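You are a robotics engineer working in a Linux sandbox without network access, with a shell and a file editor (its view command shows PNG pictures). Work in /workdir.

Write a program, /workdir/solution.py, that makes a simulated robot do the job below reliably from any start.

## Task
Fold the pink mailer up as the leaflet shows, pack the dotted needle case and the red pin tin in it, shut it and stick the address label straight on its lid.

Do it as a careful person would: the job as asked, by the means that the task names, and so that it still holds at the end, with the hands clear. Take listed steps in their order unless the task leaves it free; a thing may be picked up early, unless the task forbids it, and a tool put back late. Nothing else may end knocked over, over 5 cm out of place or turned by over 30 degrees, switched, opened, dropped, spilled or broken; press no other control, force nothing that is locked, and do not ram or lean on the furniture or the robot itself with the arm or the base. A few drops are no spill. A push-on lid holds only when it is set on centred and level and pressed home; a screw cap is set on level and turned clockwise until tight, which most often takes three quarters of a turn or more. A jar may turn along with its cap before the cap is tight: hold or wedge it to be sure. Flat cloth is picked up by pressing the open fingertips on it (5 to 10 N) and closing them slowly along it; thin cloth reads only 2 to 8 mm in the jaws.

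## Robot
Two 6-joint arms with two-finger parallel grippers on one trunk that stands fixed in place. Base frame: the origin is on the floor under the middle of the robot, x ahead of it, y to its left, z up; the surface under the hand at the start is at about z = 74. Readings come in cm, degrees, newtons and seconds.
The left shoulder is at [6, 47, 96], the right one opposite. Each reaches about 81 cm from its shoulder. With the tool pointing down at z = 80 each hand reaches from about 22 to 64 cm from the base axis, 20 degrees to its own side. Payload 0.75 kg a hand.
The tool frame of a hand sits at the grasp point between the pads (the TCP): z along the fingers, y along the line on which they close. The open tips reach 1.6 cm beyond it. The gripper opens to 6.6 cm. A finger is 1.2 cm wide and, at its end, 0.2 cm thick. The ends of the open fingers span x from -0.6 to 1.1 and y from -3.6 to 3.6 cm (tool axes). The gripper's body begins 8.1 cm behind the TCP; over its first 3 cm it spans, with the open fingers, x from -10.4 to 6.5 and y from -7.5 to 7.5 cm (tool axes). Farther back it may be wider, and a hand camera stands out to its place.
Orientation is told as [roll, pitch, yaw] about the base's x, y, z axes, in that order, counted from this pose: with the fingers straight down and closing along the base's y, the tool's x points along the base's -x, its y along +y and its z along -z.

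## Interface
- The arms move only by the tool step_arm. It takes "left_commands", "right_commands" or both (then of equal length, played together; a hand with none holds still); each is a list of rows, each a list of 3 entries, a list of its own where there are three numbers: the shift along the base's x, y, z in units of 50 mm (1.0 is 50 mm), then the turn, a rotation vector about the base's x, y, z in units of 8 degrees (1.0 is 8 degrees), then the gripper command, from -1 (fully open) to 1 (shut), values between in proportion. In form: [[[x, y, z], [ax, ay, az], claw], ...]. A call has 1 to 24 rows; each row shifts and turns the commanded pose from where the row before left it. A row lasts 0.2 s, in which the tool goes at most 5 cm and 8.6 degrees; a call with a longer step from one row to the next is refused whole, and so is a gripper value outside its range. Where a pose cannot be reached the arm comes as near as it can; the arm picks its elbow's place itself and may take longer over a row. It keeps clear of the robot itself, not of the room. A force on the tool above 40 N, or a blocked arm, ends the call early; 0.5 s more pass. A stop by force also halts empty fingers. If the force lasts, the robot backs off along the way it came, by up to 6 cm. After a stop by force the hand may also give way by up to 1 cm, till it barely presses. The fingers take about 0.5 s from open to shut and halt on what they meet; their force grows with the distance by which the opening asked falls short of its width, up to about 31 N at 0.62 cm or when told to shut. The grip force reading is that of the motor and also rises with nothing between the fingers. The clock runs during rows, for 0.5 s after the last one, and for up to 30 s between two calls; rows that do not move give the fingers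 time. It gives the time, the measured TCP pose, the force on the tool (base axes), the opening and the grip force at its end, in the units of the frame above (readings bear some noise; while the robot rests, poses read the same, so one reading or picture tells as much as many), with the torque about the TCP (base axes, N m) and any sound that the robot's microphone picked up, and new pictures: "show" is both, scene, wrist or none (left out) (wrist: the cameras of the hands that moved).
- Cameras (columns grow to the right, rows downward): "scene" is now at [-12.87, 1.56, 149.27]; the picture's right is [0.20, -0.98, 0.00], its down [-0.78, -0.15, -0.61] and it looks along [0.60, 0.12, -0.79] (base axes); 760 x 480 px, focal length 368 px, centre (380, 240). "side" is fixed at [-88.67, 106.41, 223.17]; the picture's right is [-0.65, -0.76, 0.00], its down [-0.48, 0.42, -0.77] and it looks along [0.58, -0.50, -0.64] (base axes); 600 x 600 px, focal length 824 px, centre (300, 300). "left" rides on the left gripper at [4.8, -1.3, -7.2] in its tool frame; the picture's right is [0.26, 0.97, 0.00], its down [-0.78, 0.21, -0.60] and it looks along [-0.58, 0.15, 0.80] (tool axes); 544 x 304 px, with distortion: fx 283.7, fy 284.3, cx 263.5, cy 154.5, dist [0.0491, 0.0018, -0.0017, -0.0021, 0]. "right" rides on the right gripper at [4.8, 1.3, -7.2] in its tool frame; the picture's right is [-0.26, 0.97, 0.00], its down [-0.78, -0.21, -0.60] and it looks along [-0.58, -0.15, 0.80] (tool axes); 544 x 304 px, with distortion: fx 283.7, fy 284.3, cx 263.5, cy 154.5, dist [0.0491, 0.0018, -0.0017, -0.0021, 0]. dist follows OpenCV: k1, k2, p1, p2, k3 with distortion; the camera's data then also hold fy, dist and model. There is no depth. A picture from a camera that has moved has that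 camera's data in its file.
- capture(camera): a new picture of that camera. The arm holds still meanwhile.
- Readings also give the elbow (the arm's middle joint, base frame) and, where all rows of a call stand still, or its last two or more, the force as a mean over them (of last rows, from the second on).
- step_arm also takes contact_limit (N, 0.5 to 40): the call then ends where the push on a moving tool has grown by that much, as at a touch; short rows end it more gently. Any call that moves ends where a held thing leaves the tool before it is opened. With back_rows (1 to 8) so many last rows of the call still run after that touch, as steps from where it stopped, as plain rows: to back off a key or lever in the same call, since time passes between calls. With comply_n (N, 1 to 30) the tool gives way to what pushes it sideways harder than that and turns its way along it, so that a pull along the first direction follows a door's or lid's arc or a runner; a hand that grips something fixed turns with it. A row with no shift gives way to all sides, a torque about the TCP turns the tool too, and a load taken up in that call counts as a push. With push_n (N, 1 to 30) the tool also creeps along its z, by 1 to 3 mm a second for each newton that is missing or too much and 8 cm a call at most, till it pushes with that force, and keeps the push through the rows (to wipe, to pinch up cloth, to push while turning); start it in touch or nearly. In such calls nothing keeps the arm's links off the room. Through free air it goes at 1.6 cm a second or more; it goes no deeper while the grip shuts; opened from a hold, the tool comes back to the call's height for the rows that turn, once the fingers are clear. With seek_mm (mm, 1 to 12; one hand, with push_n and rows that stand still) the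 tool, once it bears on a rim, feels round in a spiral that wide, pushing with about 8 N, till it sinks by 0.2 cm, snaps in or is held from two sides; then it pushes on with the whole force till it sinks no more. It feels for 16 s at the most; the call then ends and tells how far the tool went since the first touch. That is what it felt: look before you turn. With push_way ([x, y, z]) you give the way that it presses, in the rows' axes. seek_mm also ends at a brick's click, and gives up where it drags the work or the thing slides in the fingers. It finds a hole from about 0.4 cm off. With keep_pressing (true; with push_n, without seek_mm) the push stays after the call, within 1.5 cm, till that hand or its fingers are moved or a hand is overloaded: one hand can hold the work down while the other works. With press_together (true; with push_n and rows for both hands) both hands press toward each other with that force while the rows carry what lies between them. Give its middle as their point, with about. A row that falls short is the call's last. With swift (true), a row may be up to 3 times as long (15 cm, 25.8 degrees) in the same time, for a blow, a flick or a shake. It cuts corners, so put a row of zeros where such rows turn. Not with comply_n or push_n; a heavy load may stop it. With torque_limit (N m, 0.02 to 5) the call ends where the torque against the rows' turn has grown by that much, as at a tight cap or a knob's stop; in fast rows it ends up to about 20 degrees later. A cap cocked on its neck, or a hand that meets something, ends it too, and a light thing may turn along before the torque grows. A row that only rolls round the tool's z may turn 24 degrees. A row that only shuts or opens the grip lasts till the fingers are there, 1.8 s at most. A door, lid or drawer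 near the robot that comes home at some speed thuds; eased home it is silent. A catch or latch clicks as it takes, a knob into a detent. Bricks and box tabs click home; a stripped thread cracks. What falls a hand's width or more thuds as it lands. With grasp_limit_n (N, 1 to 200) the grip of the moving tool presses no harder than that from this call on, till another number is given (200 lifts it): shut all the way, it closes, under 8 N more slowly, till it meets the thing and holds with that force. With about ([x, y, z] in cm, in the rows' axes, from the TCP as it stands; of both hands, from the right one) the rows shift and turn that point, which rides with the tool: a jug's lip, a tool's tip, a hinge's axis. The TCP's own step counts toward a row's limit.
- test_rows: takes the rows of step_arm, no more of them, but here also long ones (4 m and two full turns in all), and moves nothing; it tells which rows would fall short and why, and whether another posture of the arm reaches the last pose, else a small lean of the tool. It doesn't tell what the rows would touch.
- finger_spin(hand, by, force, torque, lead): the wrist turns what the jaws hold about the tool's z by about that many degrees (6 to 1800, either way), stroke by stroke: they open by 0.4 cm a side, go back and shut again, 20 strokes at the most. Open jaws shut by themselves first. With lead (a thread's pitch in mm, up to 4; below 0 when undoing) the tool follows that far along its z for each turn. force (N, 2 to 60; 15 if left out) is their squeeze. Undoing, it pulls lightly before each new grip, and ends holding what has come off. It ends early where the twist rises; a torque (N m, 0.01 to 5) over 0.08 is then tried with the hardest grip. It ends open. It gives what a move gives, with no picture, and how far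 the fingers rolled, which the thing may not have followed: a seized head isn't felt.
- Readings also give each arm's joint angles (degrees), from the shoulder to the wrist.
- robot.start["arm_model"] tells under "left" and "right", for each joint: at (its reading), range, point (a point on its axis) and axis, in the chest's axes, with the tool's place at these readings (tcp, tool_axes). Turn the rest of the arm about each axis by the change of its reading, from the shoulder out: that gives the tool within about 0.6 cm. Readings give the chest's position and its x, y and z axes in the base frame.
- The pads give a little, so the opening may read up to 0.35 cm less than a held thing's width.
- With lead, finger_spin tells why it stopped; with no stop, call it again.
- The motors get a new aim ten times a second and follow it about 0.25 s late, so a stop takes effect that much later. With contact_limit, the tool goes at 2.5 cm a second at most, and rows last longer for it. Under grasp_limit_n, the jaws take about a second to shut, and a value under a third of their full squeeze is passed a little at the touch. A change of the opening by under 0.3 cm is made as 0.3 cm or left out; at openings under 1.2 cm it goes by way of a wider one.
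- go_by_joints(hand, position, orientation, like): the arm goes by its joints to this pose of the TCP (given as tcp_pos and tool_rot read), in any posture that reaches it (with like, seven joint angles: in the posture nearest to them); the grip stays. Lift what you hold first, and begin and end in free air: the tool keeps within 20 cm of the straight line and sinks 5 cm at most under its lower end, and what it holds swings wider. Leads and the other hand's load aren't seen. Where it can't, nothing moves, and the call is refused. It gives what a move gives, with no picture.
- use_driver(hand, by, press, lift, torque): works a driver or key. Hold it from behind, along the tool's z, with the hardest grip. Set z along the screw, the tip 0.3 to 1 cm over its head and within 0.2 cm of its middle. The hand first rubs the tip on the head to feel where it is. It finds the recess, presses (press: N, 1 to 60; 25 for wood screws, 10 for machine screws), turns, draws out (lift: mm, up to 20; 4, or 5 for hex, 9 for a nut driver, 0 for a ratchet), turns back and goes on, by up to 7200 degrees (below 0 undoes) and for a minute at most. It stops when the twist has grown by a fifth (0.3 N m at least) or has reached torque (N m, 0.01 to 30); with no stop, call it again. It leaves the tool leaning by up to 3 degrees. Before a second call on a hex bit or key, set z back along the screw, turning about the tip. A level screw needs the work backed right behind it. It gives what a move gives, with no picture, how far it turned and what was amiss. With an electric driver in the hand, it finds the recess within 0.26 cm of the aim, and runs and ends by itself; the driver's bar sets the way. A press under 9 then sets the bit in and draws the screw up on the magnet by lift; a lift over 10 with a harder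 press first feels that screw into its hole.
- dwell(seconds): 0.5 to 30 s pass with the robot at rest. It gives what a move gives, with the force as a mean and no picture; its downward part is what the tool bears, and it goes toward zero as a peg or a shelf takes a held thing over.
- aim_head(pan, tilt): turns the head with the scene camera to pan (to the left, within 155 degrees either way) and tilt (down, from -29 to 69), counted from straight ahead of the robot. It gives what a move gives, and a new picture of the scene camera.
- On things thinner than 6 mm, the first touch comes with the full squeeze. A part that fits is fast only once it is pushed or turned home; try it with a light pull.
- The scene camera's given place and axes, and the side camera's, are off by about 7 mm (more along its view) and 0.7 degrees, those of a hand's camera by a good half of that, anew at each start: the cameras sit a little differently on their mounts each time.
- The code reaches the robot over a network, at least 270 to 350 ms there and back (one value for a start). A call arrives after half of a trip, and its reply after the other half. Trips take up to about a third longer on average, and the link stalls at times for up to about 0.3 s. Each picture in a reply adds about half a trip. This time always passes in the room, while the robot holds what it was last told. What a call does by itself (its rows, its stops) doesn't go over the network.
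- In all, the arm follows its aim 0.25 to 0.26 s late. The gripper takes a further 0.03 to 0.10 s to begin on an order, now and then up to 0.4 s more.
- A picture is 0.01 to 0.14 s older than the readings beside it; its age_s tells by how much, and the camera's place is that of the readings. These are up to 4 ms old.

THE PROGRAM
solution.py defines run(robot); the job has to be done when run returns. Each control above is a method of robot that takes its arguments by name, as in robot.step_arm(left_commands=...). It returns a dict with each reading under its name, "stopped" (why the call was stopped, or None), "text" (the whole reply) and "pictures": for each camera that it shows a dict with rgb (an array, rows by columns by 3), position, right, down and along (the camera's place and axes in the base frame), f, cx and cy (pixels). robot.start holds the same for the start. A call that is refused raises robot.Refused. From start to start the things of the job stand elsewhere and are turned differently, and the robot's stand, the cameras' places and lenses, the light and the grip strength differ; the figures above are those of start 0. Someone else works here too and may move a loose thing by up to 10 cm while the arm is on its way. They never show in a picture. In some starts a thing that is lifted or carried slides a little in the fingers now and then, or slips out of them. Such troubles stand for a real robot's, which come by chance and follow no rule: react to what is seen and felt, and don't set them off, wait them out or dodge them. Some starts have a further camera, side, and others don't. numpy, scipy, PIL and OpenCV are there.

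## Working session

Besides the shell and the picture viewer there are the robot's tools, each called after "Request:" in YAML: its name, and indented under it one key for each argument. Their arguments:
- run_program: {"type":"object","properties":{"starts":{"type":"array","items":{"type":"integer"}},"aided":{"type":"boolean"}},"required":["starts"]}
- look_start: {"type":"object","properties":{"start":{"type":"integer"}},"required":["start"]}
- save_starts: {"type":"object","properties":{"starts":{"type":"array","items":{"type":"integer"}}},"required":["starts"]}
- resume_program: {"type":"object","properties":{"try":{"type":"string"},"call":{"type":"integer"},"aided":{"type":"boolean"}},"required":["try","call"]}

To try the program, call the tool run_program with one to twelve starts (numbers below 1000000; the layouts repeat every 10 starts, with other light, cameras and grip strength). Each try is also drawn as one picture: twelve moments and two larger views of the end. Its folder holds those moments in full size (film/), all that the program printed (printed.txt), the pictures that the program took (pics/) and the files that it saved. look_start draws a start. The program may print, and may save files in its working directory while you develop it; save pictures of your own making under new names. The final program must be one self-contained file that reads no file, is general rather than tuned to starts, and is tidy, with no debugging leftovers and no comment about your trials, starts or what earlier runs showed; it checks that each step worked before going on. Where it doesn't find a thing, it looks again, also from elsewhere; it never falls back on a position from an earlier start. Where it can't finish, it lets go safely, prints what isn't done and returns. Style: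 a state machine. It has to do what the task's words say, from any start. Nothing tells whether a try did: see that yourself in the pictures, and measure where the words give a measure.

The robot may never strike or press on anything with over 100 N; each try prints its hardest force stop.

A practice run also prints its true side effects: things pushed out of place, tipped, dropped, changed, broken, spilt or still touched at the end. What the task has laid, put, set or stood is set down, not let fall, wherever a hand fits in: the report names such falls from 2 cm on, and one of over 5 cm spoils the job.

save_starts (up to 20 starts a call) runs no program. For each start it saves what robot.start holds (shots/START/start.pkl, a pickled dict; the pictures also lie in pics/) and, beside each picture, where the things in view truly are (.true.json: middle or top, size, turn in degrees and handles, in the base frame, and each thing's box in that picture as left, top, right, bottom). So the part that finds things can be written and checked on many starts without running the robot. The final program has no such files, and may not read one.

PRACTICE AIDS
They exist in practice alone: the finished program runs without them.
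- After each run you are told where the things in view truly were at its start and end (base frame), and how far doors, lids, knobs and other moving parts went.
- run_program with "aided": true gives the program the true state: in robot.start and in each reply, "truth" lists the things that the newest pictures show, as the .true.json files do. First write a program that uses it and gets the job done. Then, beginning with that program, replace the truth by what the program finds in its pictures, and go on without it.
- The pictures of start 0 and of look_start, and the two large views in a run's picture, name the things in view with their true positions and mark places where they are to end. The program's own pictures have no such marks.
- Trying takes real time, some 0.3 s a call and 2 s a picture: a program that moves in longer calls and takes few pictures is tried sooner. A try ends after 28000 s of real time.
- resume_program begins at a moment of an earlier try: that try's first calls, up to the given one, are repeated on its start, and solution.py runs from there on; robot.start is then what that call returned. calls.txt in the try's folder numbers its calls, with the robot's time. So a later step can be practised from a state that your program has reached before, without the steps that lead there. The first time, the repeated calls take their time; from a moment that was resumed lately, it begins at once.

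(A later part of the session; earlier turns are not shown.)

```bash
cd /workdir; cat dev/fold.py
```

```text
# ----------------------------------------------------------------- folding

SQUARE = -90                            # the mailer's yaw when its lid points away from the robot


def rest_angle(bend, held=False):
    """Where a crease comes to rest after it has been bent this far, and perhaps held there a while."""
    return (0.625 if held else 0.55) * max(bend - 8, 0)


def across(R, way):
    """The line on which the jaws close, pointing the same way as `way`."""
    return R[:, 1] * np.sign(R[:, 1] @ way)


def outward(box, name):
    """The way in which a flap points while the mailer lies flat."""
    return box.way(*PANELS[name][2], 0)


def free_edge(box, name, aside):
    """A point on the outer face of a flap's free edge, and the way in which the flap points."""
    _, _, out, outline = PANELS[name]
    u, v = np.multiply(out, np.dot(outline, out).max()) + aside * np.abs(out[::-1])
    return box.at(u, v, -SKIN, name), box.frames[name][0] @ vec(*out, 0)


def stance(box, s, out, ahead, roll):
    """Tool axes for a hand that leans out to side s and towards the front; at roll 0 its camera is on the lid's side."""
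    return leaning(box.way(s * np.tan(np.radians(out)), -np.tan(np.radians(ahead)), 1),
                   box.way(-s * sin(roll), cos(roll), 0))


def spring(box, name, rest, stiffness, radius):
    """The force with which a flap must be pushed at this distance from its crease."""
    angle = box.angle[name]
    return stiffness * max(angle - max(rest, rest_angle(angle)), 0) / radius * box.frames[name][0][:, 2]


def against(box, name, u, v, R):
    """Where the shut fingers go to touch a panel's outer face, their tip before the point (u, v)."""
    axes = box.frames[name][0]
    fingers = np.array([(x, y * (0.2 + 0.25 * back), -back) for back in np.arange(0, 6, 0.25) for y in (-1, 1)
                        for x in np.linspace(-0.6 - 0.42 * back, 0.6 + 0.15 * back, 7)]) @ R.T @ axes
    reach = max(z for x, y, z in fingers if inside_outline(PANELS[name][3], (u + x, v + y)))
    return box.at(u, v, -SKIN - reach, name)


def under_edge(box, name, aside, R, width, out, bite=1.4):
    """Where the hand is when the pad of its outer finger bears a raised flap."""
    edge, way = free_edge(box, name, aside)
    pad = -R[:, 2]
    if way @ out < pad @ out:
        pad = way
    bite = min(bite, (edge[2] - box.place[2] - 0.25) / max(pad[2], 0.01)) if way @ out > 0 else bite
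    return edge - bite * pad - across(R, out) * width / 2


class Folder(Base):
    def __init__(self, robot):
        super().__init__(robot)
        self.nudge = {-1: 0.06, 1: 0.06}    # side: how much further in a fingertip is set on its rim

    def hand(self, s):
        """The arm on the side of the mailer where u has this sign."""
        return self.right if s > 0 else self.left

    def room(self, arm, tip, R, width=GAPE):
        """How freely a hand stands at a pose: 1 is enough."""
        return min(ease(arm, tip, R) / 5, 2 * clearance(hull(tip, R, width), self.blocks), 1.5)

    def look_pose(self, s):
        return self.box.at(17 * s, -1.5, 10.5), stance(self.box, s, 5, 4, -90)

    def look(self, *outcomes, shift=1.0, twist=4):
        """Draws both hands back and measures the mailer; each outcome is a guess, {crease: (angle, doubt)}."""
        for attempt in range(3):
            if attempt:
                self.belief.expect(outcomes[0] if outcomes else {})
                self.survey(70 if self.box.angle["front"] > 60 else 180)
            self.travel({self.hand(s): self.look_pose(s) for s in (-1, 1)}, OPEN, show="wrist", grasp_limit_n=200)
            self.views, best, share = [self.view(arm.name) for arm in self.arms], None, 0.0
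            for outcome in outcomes or [{}]:
                trial = self.belief.copy()
                trial.expect(outcome)
                trial.loosen(shift, twist)
                found = trial.observe(self.views, (0, -9, 9), 70)
                self.report("  guess", round(found, 2))
                if found > share:
                    best, share = trial, found
                if share > 0.93:
                    break
            if share > FITS:
                self.adopt(best)
                self.report("look", round(share, 2))
                return
        raise Lost

    def shown(self, name):
        """Whether the last look has confirmed the edges of a panel."""
        for view in self.views:
            view.correct(self.belief.state)
        agree, count = self.belief.agreement(self.views, self.box, [NAMES.index(name)])
        self.report("  shown", name, agree, count)
        return agree >= max(0.45 * count, 5)

    def glance(self, arm):
        """Checks in a hand's picture that the mailer is still about where it was taken to be."""
        before = self.box
        self.belief.loosen(0.7, 2)
        share = self.belief.observe([self.view(arm.name)])
        self.adopt(self.belief)
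        self.report("  glance", round(share, 2), self.box.place - before.place, round(self.box.yaw - before.yaw, 1))
        return share > FITS and np.linalg.norm(self.box.place - before.place) < 2.5 and abs(self.box.yaw - before.yaw) < 6

    def approach(self, poses, grips, back=7):
        """Takes hands to {arm: (tip, R)}, the last stretch along their fingers."""
        paths = {arm: arm.swing_to(tip - back * R[:, 2], R) for arm, (tip, R) in poses.items()}
        longest = max(map(len, paths.values()))
        for arm, (tip, R) in poses.items():
            paths[arm][0].grip = grips[arm]
            paths[arm] += [Way()] * (longest - len(paths[arm])) + [Way(tip - 1.5 * R[:, 2], rows=3), Way(tip, rows=3)]
        self.move(paths, step=4.5, swing=8, grasp_limit_n=200)

    @staticmethod
    def sunk(arm):
        """Whether the fingertips have slid off what they were to bear on."""
        return arm.tip[2] < arm.aimed[0][2] - 1.2

    def press(self, arm, force=21):
        """Presses down with the fingertips where they stand, until the arm reads this force."""
        for _ in range(5):
            missing = force - arm.force[2]
            if self.sunk(arm) or missing < 3 and arm.push[2]:
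                break
            self.go(arm, Way(push=arm.push - np.clip(0.75 * missing, 2, 13) * Z, rows=2), free=False, leading=0)
        self.report("   press", arm.push, arm.force)

    def leave(self, *arms, back=8):
        """Draws hands back along their fingers."""
        self.move({arm: [Way(push=np.zeros(3), rows=2), Way(arm.aimed[0] - back * arm.aimed[1][:, 2])]
                          for arm in arms})

    def let_go(self, arm, width=3.0, back=7):
        self.insist(arm, Way(push=np.zeros(3)), Way(grip=jaws(width), rows=4))
        self.leave(arm, back=back)

    def free_spot(self, flap):
        """The place along a flap's free edge at which to take it: one where no loose thing is in a finger's way."""
        def space(aside):
            finger = self.box.at(flap[1] * (FLAP_U + 1.2), aside)
            return min([np.linalg.norm(finger - thing.place) - thing.radius for thing in self.things] + [2.5]) - 0.1 * abs(aside)

        if flap[0] == "inner":
            return max((0, -1.7, 1.7, -3.3, 3.3), key=space)
        return 3.2 if flap == "front" else 7.1

    def lift_plan(self, arm, name, aside):
        """The best upright stance and inward tilt for lifting a flat flap, after their score."""
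        edge, out = free_edge(self.box, name, aside)[0], outward(self.box, name)
        along, options = np.cross(Z, out), []
        for slant in (0, 0.18, -0.18, 0.36, -0.36):
            for camera in (along, -along):
                R = leaning(Z + slant * along, camera)
                first = self.room(arm, edge - 2.4 * out, turn(7 * along) @ R)
                for tilt in (42, 37, 32, 27):
                    tilted = turn(-tilt * along) @ R
                    free = min(first, self.room(arm, edge - 6.5 * out + 3 * across(tilted, out), tilted), 1)
                    options.append((4 * free + tilt / 42 - (3 if name == "front" else 1.2) * abs(slant)
                                    - 0.001 * np.linalg.norm(rotvec(R @ arm.aimed[1].T)), R, tilt))
                    if free >= min(first, 1):
                        break
        return max(options, key=lambda option: option[0])

    def lift_edge(self, arm, name, aside):
        """Clamps a flat flap between one fingertip at its edge and one pressed on the card, and tips it up."""
        _, upright, tilt = self.lift_plan(arm, name, aside)
        edge, out = free_edge(self.box, name, aside)[0], outward(self.box, name)
        along = np.cross(Z, out)
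        self.report("  lift", name, tilt, round(upright[:, 2] @ along, 2))

        def posed(finger, side, lean, width, **more):
            R = turn(lean * along) @ upright
            return Way(finger - side * across(R, out) * width / 2, R, **more)

        start = posed(edge + 0.6 * out + 5 * Z, 1, 5.5, GAPE)
        self.travel({arm: (start.tip, start.R)}, OPEN, show="wrist")
        if not self.glance(arm):
            return False
        edge = free_edge(self.box, name, aside)[0]
        start = posed(edge + 0.6 * out + 0.6 * Z, 1, 5.5, GAPE)
        self.go(arm, Way(start.tip + 1.5 * Z, rows=2), Way(start.tip, rows=3), grasp_limit_n=200)
        self.go(arm, Way(rows=5), Way(start.tip - 1.3 * out, rows=10), Way(rows=1), free=False,
                push_n=3, push_way=[0, 0, -1])
        tip, R = arm.pose()
        finger = edge - 0.7 * out + (tip + across(R, out) * GAPE / 2 - edge)[2] * Z
        self.belief.state[POSE[:2]] -= 0.9 * out[:2]
        arm.goal = arm.solve(posed(finger, 1, 5.5, GAPE).tip, start.R, arm.goal)[0]
        arm.told = arm.goal + arm.lead
        steps = [(3.4, GAPE), (2.4, 6.28), (1.3, 5.96)] if name == "front" else [(3.9, GAPE), (2.9, 6.28), (1.9, 5.96), (0.9, 5.64)]
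        self.go(arm, posed(finger, 1, *steps[0], push=-10 * Z - 3 * out, rows=4), free=False, leading=0)
        self.press(arm, 24)
        push = arm.push
        self.go(arm, *[posed(finger + 0.115 * max(2.4 - lean, 0) * Z - (GAPE - width) / 4 * out, 1, lean, width,
                             grip=jaws(width), push=push, rows=4) for lean, width in steps[1:]], free=False, leading=0)
        self.grip(arm, SHUT, 6)
        clamped, (tip, R) = arm.width, arm.aimed
        anchor = tip - across(R, out) * clamped / 2
        for leans in (np.linspace(steps[-1][0], -16, 7), np.linspace(-16, -tilt, 7)):
            self.go(arm, *[posed(anchor, -1, lean, clamped - 0.6 * sin(lean) ** 2, push=push, rows=2)
                           for lean in leans[1:]], free=False)
            self.report("   tilt", round(leans[-1]), round(clamped, 2), arm.width, arm.force)
            held = arm.width > clamped - 1.0
            if not held:
                break
        tip, R = arm.aimed
        self.insist(arm, Way(push=0.6 * push), Way(tip + 0.2 * across(R, out), grip=jaws(arm.width + 0.45), rows=2),
                    Way(anchor + across(R, out) * GAPE / 2 + 0.3 * Z, grip=OPEN, rows=2),
                    Way(tip + out + 3.5 * Z, turn(0.4 * tilt * along) @ R))
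        self.belief.expect({name: (rest_angle((1.35 if "ear" in name[0] else 1.0) * tilt) if held else 4, 6)})
        return held

    def route(self, goal, goal_yaw):
        """Poses, (place, yaw), through which the mailer slides to a goal, clear of things."""
        box, twist = self.box, wrap(goal_yaw - self.box.yaw)
        card, stops = box.local(box.edges()[0][::3]), [(box.place, box.yaw)]
        blocks = self.blocks + [(vec(goal[0] + 28, -70, 70), vec(120, 70, 100))]
        shifts = np.array([(x, y, 0) for x in np.arange(-6, 6.1, 0.5) for y in np.arange(-10, 10.1, 0.5)])
        for k in np.linspace(0, 1, max(int(abs(twist) / 12), 3) + 1):
            yaw, places = box.yaw + k * twist, box.place + k * (goal - box.place) + shifts
            cost = (crowding(places[:, None] + card @ turn(Z * yaw).T, blocks, self.things)
                    + 0.004 * (shifts ** 2).sum(1) + 0.004 * ((places - stops[-1][0]) ** 2).sum(1))
            stops.append((places[cost.argmin()], yaw))
        return stops[1:-1] + [(goal, box.yaw + twist)]

    def carried(self, tip, R, stop):
        """Where a hand that holds the mailer is once the mailer has come to (place, yaw)."""
        Q = turn(Z * (stop[1] - self.box.yaw))
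        return stop[0] + Q @ (tip - self.box.place), Q @ R

    def reached(self, arm, tip, R, stops):
        """The first stops of a route, as far as a hand that holds the mailer at this pose can follow it."""
        q = arm.posture(tip, R)[0]
        for k, stop in enumerate(stops):
            pose = self.carried(tip, R, stop)
            q, miss = arm.solve(*pose, q)
            if miss > 0.1 or np.abs(q[:, None] - arm.limits).min() < 2 or clearance(hull(*pose, 1), self.blocks) < 1:
                return stops[:k]
        return stops

    def take_plan(self, arm, name, aside, stops):
        """The best stance for taking a raised flap, after its score, and how much of a route the hand can follow in it."""
        edge, out = free_edge(self.box, name, aside)[0], outward(self.box, name)
        tip, along, options = edge - 2.4 * out + 2 * Z, np.cross(out, Z), []
        for slant in (0, 0.15, -0.15, 0.3, -0.3):
            for camera in (-along, along):
                R = leaning(Z + 0.2 * out + slant * along, camera)
                part = self.reached(arm, tip - 2 * out, R, stops)
                options.append((min(self.room(arm, tip, R), 1) + len(part) / len(stops) - abs(slant)
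                                - 0.001 * np.linalg.norm(rotvec(R @ arm.aimed[1].T)), R, part))
        return max(options, key=lambda option: option[0])

    def hold_plan(self, arm, name, aside, R):
        """Where the other hand holds the mailer down while this one takes a flap."""
        box, holder, options = self.box, self.other(arm), []
        edge, out = free_edge(box, name, aside)[0], outward(box, name)
        body = np.vstack([hull(edge - 2.4 * out - 5 * R[:, 2], R), hull(edge - 2.4 * out, R), hull(edge - 4.4 * out + 2 * Z, R, 1)])
        spots = [(0, 9), (0, 16), (5, 16), (-5, 16)] if name == "front" else [
            (-name[1] * u, v) for u, v in ((5, aside), (7, aside), (7, aside / 2), (5, 0), (7, -3), (1, aside))]
        for rank, (u, v) in enumerate(spots):
            for lean in (-out, holder.side * Y, unit(holder.side * Y - 1.01 * out)):
                for camera in (out, np.cross(out, Z), np.cross(Z, out)):
                    tip, axes = box.at(u, v, SKIN), leaning(Z + 0.47 * lean, camera)
                    apart = gap(body, np.vstack([hull(tip, axes, 0), hull(tip - 7 * axes[:, 2], axes, 0)]))
                    options.append((min(apart, 4) + 3 * min(self.room(holder, tip, axes, 0), 1) - 0.08 * rank, (tip, axes)))
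        return max(options, key=lambda option: option[0])[1]

    def take_flap(self, arm, name, aside, R):
        """Takes a raised flap between the jaws, turning it nearly upright."""
        box, holder, out, ways = self.box, self.other(arm), outward(self.box, name), []
< truncated lines 282-295 >
...({holder: self.rest_pose(holder)})
        self.report("  take", arm.width)
        return 0.1 < arm.width < 0.7

    def drag_by_front(self, stops):
        """Takes the upright front wall with the hand that can follow the most of a route, and slides the mailer along it."""
        box, options = self.box, []
        for s in (-1, 1):
            for lean in (10, 25):
                arm, tip, R = self.hand(s), box.at(3.0 * s, -8.4, 0, "front"), stance(box, s, lean, 90 - box.angle["front"], -90)
                part = self.reached(arm, tip, R, stops)
                options.append((min(self.room(arm, tip, R, 3.6), 1) + len(part) / len(stops) - lean / 200, arm, tip, R, part))
        _, arm, tip, R, part = max(options, key=lambda option: option[0])
        self.travel({self.other(arm): self.rest_pose(self.other(arm))})
        self.approach({arm: (tip, R)}, {arm: jaws(3.6)}, 7)
        self.grip(arm, SHUT)
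        self.report("  front held", arm.name, arm.width, len(part), len(stops))
        if part and 0.1 < arm.width < 0.7:
            self.drag(arm, part)
        self.let_go(arm, 3.6)

    def drag(self, arm, stops):
        """Slides the mailer, held by one hand, through these (place, yaw)."""
        tip, R = arm.aimed
        ways = [Way(*self.carried(tip + 0.4 * Z, R, stop)) for stop in stops]
        self.belief.loosen(2, 8)
        self.go(arm, Way(tip + 0.4 * Z, rows=2), *ways, Way(ways[-1].tip - 0.4 * Z, rows=3), step=1.2, swing=4, holding=True)
        self.belief.state[POSE] = *stops[-1][0], wrap(stops[-1][1])

    def bend_front(self, target):
        """Pushes the raised front wall over, so far that it springs back to upright."""
        box, arm, holder, ways = self.box, self.right, self.left, []
        rest = box.angle["front"]
        for angle in np.linspace(rest, target, 14):
            bent = box.bent({"front": angle})
            R = stance(box, 1, 8, np.interp(angle, (25, 110), (7, 25)), -90)
            width = np.interp(angle, (60, 130), (GAPE, 4.5))
            ways.append(Way(under_edge(bent, "front", 2.6, R, width, -box.v), R, jaws(width),
                            spring(bent, "front", rest, 0.67, 4.6) * (0.7, 0.7, 1) + 1.5 * box.v * (angle < 70)
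                            - 0.4 * max(angle - 142, 0) * Z, rows=2))
        hold = box.at(-4.5, 3.2, SKIN), stance(box, -1, 33, -8, 90)
        self.approach({arm: (ways[0].tip - 1.0 * box.v, ways[0].R), holder: hold}, {arm: ways[0].grip, holder: SHUT}, 6)
        self.press(holder, 25)
        self.go(arm, *ways, Way(rows=20), free=False)
        self.report("   front", box.local(arm.tip) - box.local(arm.aimed[0]), arm.force)
        back = [way for way in ways[::-1] if way.tip @ box.v > under_edge(box.bent({"front": 84}), "front", 2.6, way.R, 6, -box.v) @ box.v]
        self.go(arm, *[Way(way.tip, way.R, way.grip) for way in back[1::2] + back[-1:]], Way(back[-1].tip - 0.5 * box.v + 5 * Z))
        self.leave(holder)

    @staticmethod
    def ear_pinch(box):
        """The pose in which the fingers lie along the left back ear, slanted towards the lid."""
        R = box.frames["back ear", -1][0]
        return box.at(-9.8, 8.45, 0, ("back ear", -1)), leaning(R @ vec(-cos(36), sin(36), 0), R[:, 1])

    def bend_back(self, target):
        """Pinches the left back ear and rolls the back wall over the base, where the other hand presses it down."""
        box, arm, helper, ear, ways = self.box, self.left, self.right, ("back ear", -1), []
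        for angle in np.linspace(max(box.angle["back"], 14), target, 15):
            bent = box.bent({"back": angle, ear: np.interp(angle, (14, 90, 143, 153), (43, 0, -28, -46))})
            ways.append(Way(*self.ear_pinch(bent), push=-np.interp(angle, (60, 143, 153), (0, 8, 1)) * Z, rows=2))
        self.approach({arm: (ways[0].tip, ways[0].R)}, {arm: jaws(3.2)}, 5)
        self.grip(arm, SHUT)
        self.report("  pinch", arm.width)
        if not 0.1 < arm.width < 0.7:
            self.leave(arm)
            return
        self.go(arm, *ways[1:-1], holding=True)
        self.report("   roll", arm.tip - arm.aimed[0], rotvec(arm.pose()[1] @ arm.aimed[1].T), arm.force, arm.width)
        R = stance(box, 1, 20, 2, 180)
        above, down = (against(box.bent({"back": angle}), "back", 1.5, 10, R) for angle in (128, target))
        self.travel({helper: (above + vec(1, -9, 6), R)}, SHUT)
        self.approach({helper: (above, R)}, {helper: SHUT}, 4)
        self.move({arm: [Way(rows=6), ways[-1]], helper: [Way(down, push=-5 * Z - 1.5 * box.v), Way(push=-11 * Z - 3 * box.v, rows=6)]}, free=False)
        self.report("   borne", box.local(helper.tip) - box.local(helper.aimed[0]), helper.force, arm.tip - arm.aimed[0], arm.force, arm.width)
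        self.press(helper, 16)
        self.go(helper, Way(rows=22), free=False)
        self.report("   borne", box.local(helper.tip) - box.local(helper.aimed[0]), helper.force, arm.tip - arm.aimed[0], arm.force, arm.width)
        self.move({arm: [Way(rows=1), ways[-2]], helper: [Way(push=np.zeros(3), rows=2), Way(above + Z, rows=4), Way(above + vec(1, -9, 6))]})
        self.travel({helper: self.look_pose(1)})
        self.go(arm, *ways[-3:7:-1])
        self.grip(arm, jaws(3.5))
        self.leave(arm, back=6)

    def hold_base(self, s):
        """Where the other hand holds the base down while side s is folded."""
        box = self.box
        return box.at(-3.8 * s, 0.3, SKIN), stance(box, -s, 13, 11, 0)

    def ear_ways(self, ear, target):
        """A fingertip's path round an ear's hinge, from behind the ear to the target angle."""
        box, (kind, s), ways = self.box, ear, []
        t, rest, wall = (1 if kind == "back ear" else -1), box.angle[ear], PANELS[ear][0]
        stances = np.array(((40, -24, -100), (40, -24, -100), (44, 0, -118), (44, 14, -162)) if t > 0 else
                           ((20, -14, -80), (28, -14, -75), (41, -9, -83), (42, -9, -105)))
        for angle in np.linspace(-44 if t > 0 else -53, target, 15):
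            bent = box.bent({ear: angle, wall: box.angle[wall] + np.interp(angle, (80, 140), (0, 7))})
            R = stance(box, s, *[np.interp(angle, (-53, 0, 75, 150), column) for column in stances.T])
            radius = np.interp(angle, (30, 85, 135), (3.9, 3.2, 4.0))
            height = np.interp(angle, (10, 85, 150), (1.3, 1.8, 1.1))
            ways.append(Way(against(bent, ear, (EAR_U + radius) * s, (HALF_V + height) * t, R), R,
                            push=0.7 * spring(bent, ear, rest, 0.2, radius) * (1 - (angle > 90) * abs(box.v)), rows=2))
            ways[-1].angle = angle
        return ways

    def bend_ears(self, s, ears):
        """Pushes ears of one side far into the box, so that they spring back to square."""
        arm, holder = self.hand(s), self.hand(-s)
        for k, ear in enumerate(ears):
            target = 152 if ear[0] == "back ear" else 147
            ways = self.ear_ways(ear, target)
            poses = {arm: (ways[0].tip, ways[0].R), **({} if k else {holder: self.hold_base(s)})}
            self.approach(poses, {arm: SHUT, holder: SHUT}, 8)
            if not k:
                self.press(holder)
            self.go(arm, *ways[1:], Way(rows=16), free=False)
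            self.report("   ear", self.box.local(arm.tip) - self.box.local(arm.aimed[0]), arm.force)
            back = [Way(way.tip, way.R) for way in ways[-2::-1] if way.angle > 70]
            self.go(arm, *back, Way(back[-1].tip - 7 * back[-1].R[:, 2]))
            self.belief.expect({ear: (rest_angle(target, True), 10)})
        self.leave(holder, back=9)

    def raise_side(self, s):
        """Pushes a side flap up from the board until it stands by itself."""
        box, arm, holder, flap, out, ways = self.box, self.hand(s), self.hand(-s), ("inner", s), s * self.box.u, []
        aside = self.free_spot(flap)
        for k in np.linspace(0, 1, 10):
            bent = box.bent({("outer", s): box.angle["outer", s] * (1 - k) + 88 * k ** 1.2,
                             ("rim", s): box.angle["rim", s] * (1 - k) + 14 * k, flap: box.angle[flap] * (1 - k) + 28 * k})
            R = stance(box, s, np.interp(k, (0.05, 0.45), (8, 26)), 4, 180)
            width = np.interp(k, (0.4, 1), (GAPE, 4.5))
            ways.append(Way(under_edge(bent, flap, np.interp(k, (0.2, 0.6), (aside, 0)), R, width, out, 1.6 + k), R, jaws(width),
                            (1 + k) * bent.frames[flap][0][:, 2] - out * (1 - k), rows=2))
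        self.approach({arm: (ways[0].tip + 0.8 * out, ways[0].R), holder: self.hold_base(s)}, {arm: OPEN, holder: SHUT}, 8)
        self.press(holder)
        self.go(arm, *ways, free=False)
        self.report("   raise", box.local(arm.tip) - box.local(arm.aimed[0]), arm.force)
        self.go(arm, *[Way(way.tip, way.R, way.grip) for way in ways[-2:4:-1]], Way(ways[5].tip + 0.5 * out + 6 * Z))
        self.leave(holder, back=9)

    def square_wall(self, wall, s):
        """Pinches an ear of a sagging wall and holds the wall upright by it until the crease has set."""
        box, arm, ear, ways = self.box, self.hand(s), (wall + " ear", s), []
        t, lean = (1, 26) if wall == "back" else (-1, -12)
        for angle in np.linspace(box.angle[wall], 92, 3):
            bent = box.bent({wall: angle})
            R = bent.frames[ear][0]
            ways.append(Way(bent.at(s * (EAR_U + 3.1), t * (HALF_V + 2.9), 0, ear),
                            leaning(R @ vec(s * sin(lean), t * cos(lean), 0), -s * t * R[:, 0]), push=-1.5 * len(ways) * Z, rows=3))
        self.approach({arm: (ways[0].tip, ways[0].R)}, {arm: jaws(2.6)}, 5)
        self.grip(arm, SHUT)
        if 0.1 < arm.width < 0.7:
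            self.go(arm, *ways[1:], Way(rows=18), free=False)
            self.belief.expect({wall: (86, 4)})
        self.report("   wall held", arm.width, box.local(arm.tip) - box.local(arm.aimed[0]), arm.force)
        self.let_go(arm, 2.6, 6)

    def press_rim(self, s):
        """Stands a side wall up and bears on its rim with one fingertip, the other one backing the wall.

        That creases the rim, which is too narrow to give before the inner wall does; or it clicks the tab home.
        """
        box, arm, holder, out = self.box, self.hand(s), self.hand(-s), s * self.box.u

        def posed(inward, height, lean, roll=-73, push=None, rows=3):
            R = stance(box, s, lean, 21, roll)
            return Way(box.at(s * (HALF_U - inward - self.nudge[s]), 2.2, height) - across(R, box.v) * GAPE / 2, R, OPEN, push, rows)

        ways = [posed(-9.6, 5.6, 3), posed(-5.2, 5.9, 8), posed(-2.3, 6.6, 11, push=-out), posed(-0.7, 6.9, 13, push=-2 * out),
                posed(0.35, 6.8, 14, push=-2 * out), posed(0.35, 6.3, 14, -72, -2 * out - 4 * Z)]
        self.approach({arm: (ways[0].tip, ways[0].R), holder: self.hold_base(s)}, {arm: OPEN, holder: SHUT}, 8)
        self.press(holder)
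        self.go(arm, *ways[1:], free=False)
        self.report("   on rim", box.local(arm.tip) - box.local(arm.aimed[0]), arm.force)
        self.press(arm, 14)
        if not self.sunk(arm):
            self.go(arm, posed(0.55, 6.1, 12, -70, arm.push - 6 * out - 7 * Z, 5), Way(rows=3), free=False)
            self.report("   broken", box.local(arm.tip) - box.local(arm.aimed[0]), arm.force)
        if self.sunk(arm):
            self.nudge[s] += 0.2 * np.sign((arm.tip - arm.aimed[0]) @ out)
        else:
            self.go(arm, posed(0.65, 5.75, -2, -65, arm.push + 6 * out, 8), free=False)
            self.press(arm, 28)
            self.go(arm, Way(rows=14), free=False)
        self.report("   creased", box.local(arm.tip) - box.local(arm.aimed[0]), arm.force)
        self.insist(arm, Way(push=np.zeros(3), rows=2), posed(0.2, 6.9, 3, -67), posed(-2.5, 7.2, 5, -70), posed(-6, 8.5, 5))
        self.leave(holder, back=9)

    def roll_ways(self, s):
        """The path on which one finger rolls a curled side flap over the ears while the other stands its wall up."""
        box, out, ways = self.box, s * self.box.u, []
        corner = box.at(s * (HALF_U + SKIN), 0, 5.6)
        for inward, height, lean, force in ((-4.8, 6.3, 33, 0), (0, 6.4, 33, 1), (3.6, 6.4, 33, 1), (3.5, 4.9, 27, 2), (3.4, 3.6, 18, 2),
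                                            (3.15, 2.5, 6, 1), (2.95, 1.7, -8, 1)):
            R, finger = stance(box, s, lean, np.interp(lean, (5, 25), (28, 6)), 180), box.at(s * (HALF_U - inward), 0, height)
            width = max((corner - finger) @ out / cos(lean), (corner - finger) @ across(R, out)) if inward > 0 else 4.5
            ways.append(Way(finger + across(R, out) * width / 2, R, jaws(width), -force * (Z + out * (lean > 20)), rows=5))
        return ways

    def latch(self, arm, way, out):
        """Squeezes a rolled side shut and strokes it down, which sets its tab into the slot."""
        clicks, width = self.clicks, GAPE * (1 - way.grip) / 2
        self.go(arm, way, *[Way(way.tip + across(way.R, out) * (width - narrower) / 2, way.R, jaws(narrower), -2 * Z, rows=3)
                            for narrower in np.linspace(width, 1.6, 4)[1:]], free=False, grasp_limit_n=9)
        self.grip(arm, SHUT, 9)
        self.report("   squeezed", arm.width)
        for limit in (9, 16):
            if arm.width > 1.5:
                # The tab has caught on the floor; rocking the hand about the wall's top lifts it on.
                (tip, R), Q = arm.aimed, turn(10 * np.cross(Z, out))
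                pivot = tip + across(R, out) * arm.width / 2 - 4.3 * R[:, 2]
                self.go(arm, Way(pivot + Q @ (tip - pivot), Q @ R, rows=6), Way(rows=4), Way(tip, R, rows=5),
                        free=False, grasp_limit_n=limit)
                self.report("   rocked", limit, arm.width)
        for limit, force in ((7, 13), (6, 17), (9, 21)):
            if self.clicks == clicks and arm.width < 1.3:
                self.go(arm, Way(rows=3), Way(push=-force * Z, rows=5), Way(rows=6), free=False, grasp_limit_n=limit)
                self.report("   pressed", limit, self.box.local(arm.tip), arm.width, arm.force)

    def roll_side(self, s):
        """Rolls a side flap with a creased rim over the ears and into its slot."""
        arm, holder, ways = self.hand(s), self.hand(-s), self.roll_ways(s)
        self.approach({arm: (ways[0].tip, ways[0].R), holder: self.hold_base(s)}, {arm: ways[0].grip, holder: SHUT}, 8)
        self.press(holder)
        self.go(arm, *ways[1:3], Way(rows=4), *ways[3:5], free=False)
        self.report("   over", self.box.local(arm.tip) - self.box.local(arm.aimed[0]), arm.force, arm.width)
        self.leave(holder, back=9)
        self.travel({holder: self.look_pose(-s)}, OPEN)
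        self.go(arm, *ways[5:], free=False)
        self.report("   over", self.box.local(arm.tip) - self.box.local(arm.aimed[0]), arm.force, arm.width)
        self.latch(arm, ways[-1], s * self.box.u)
        self.let_go(arm, GAPE, 8)
        self.report("   left")
```

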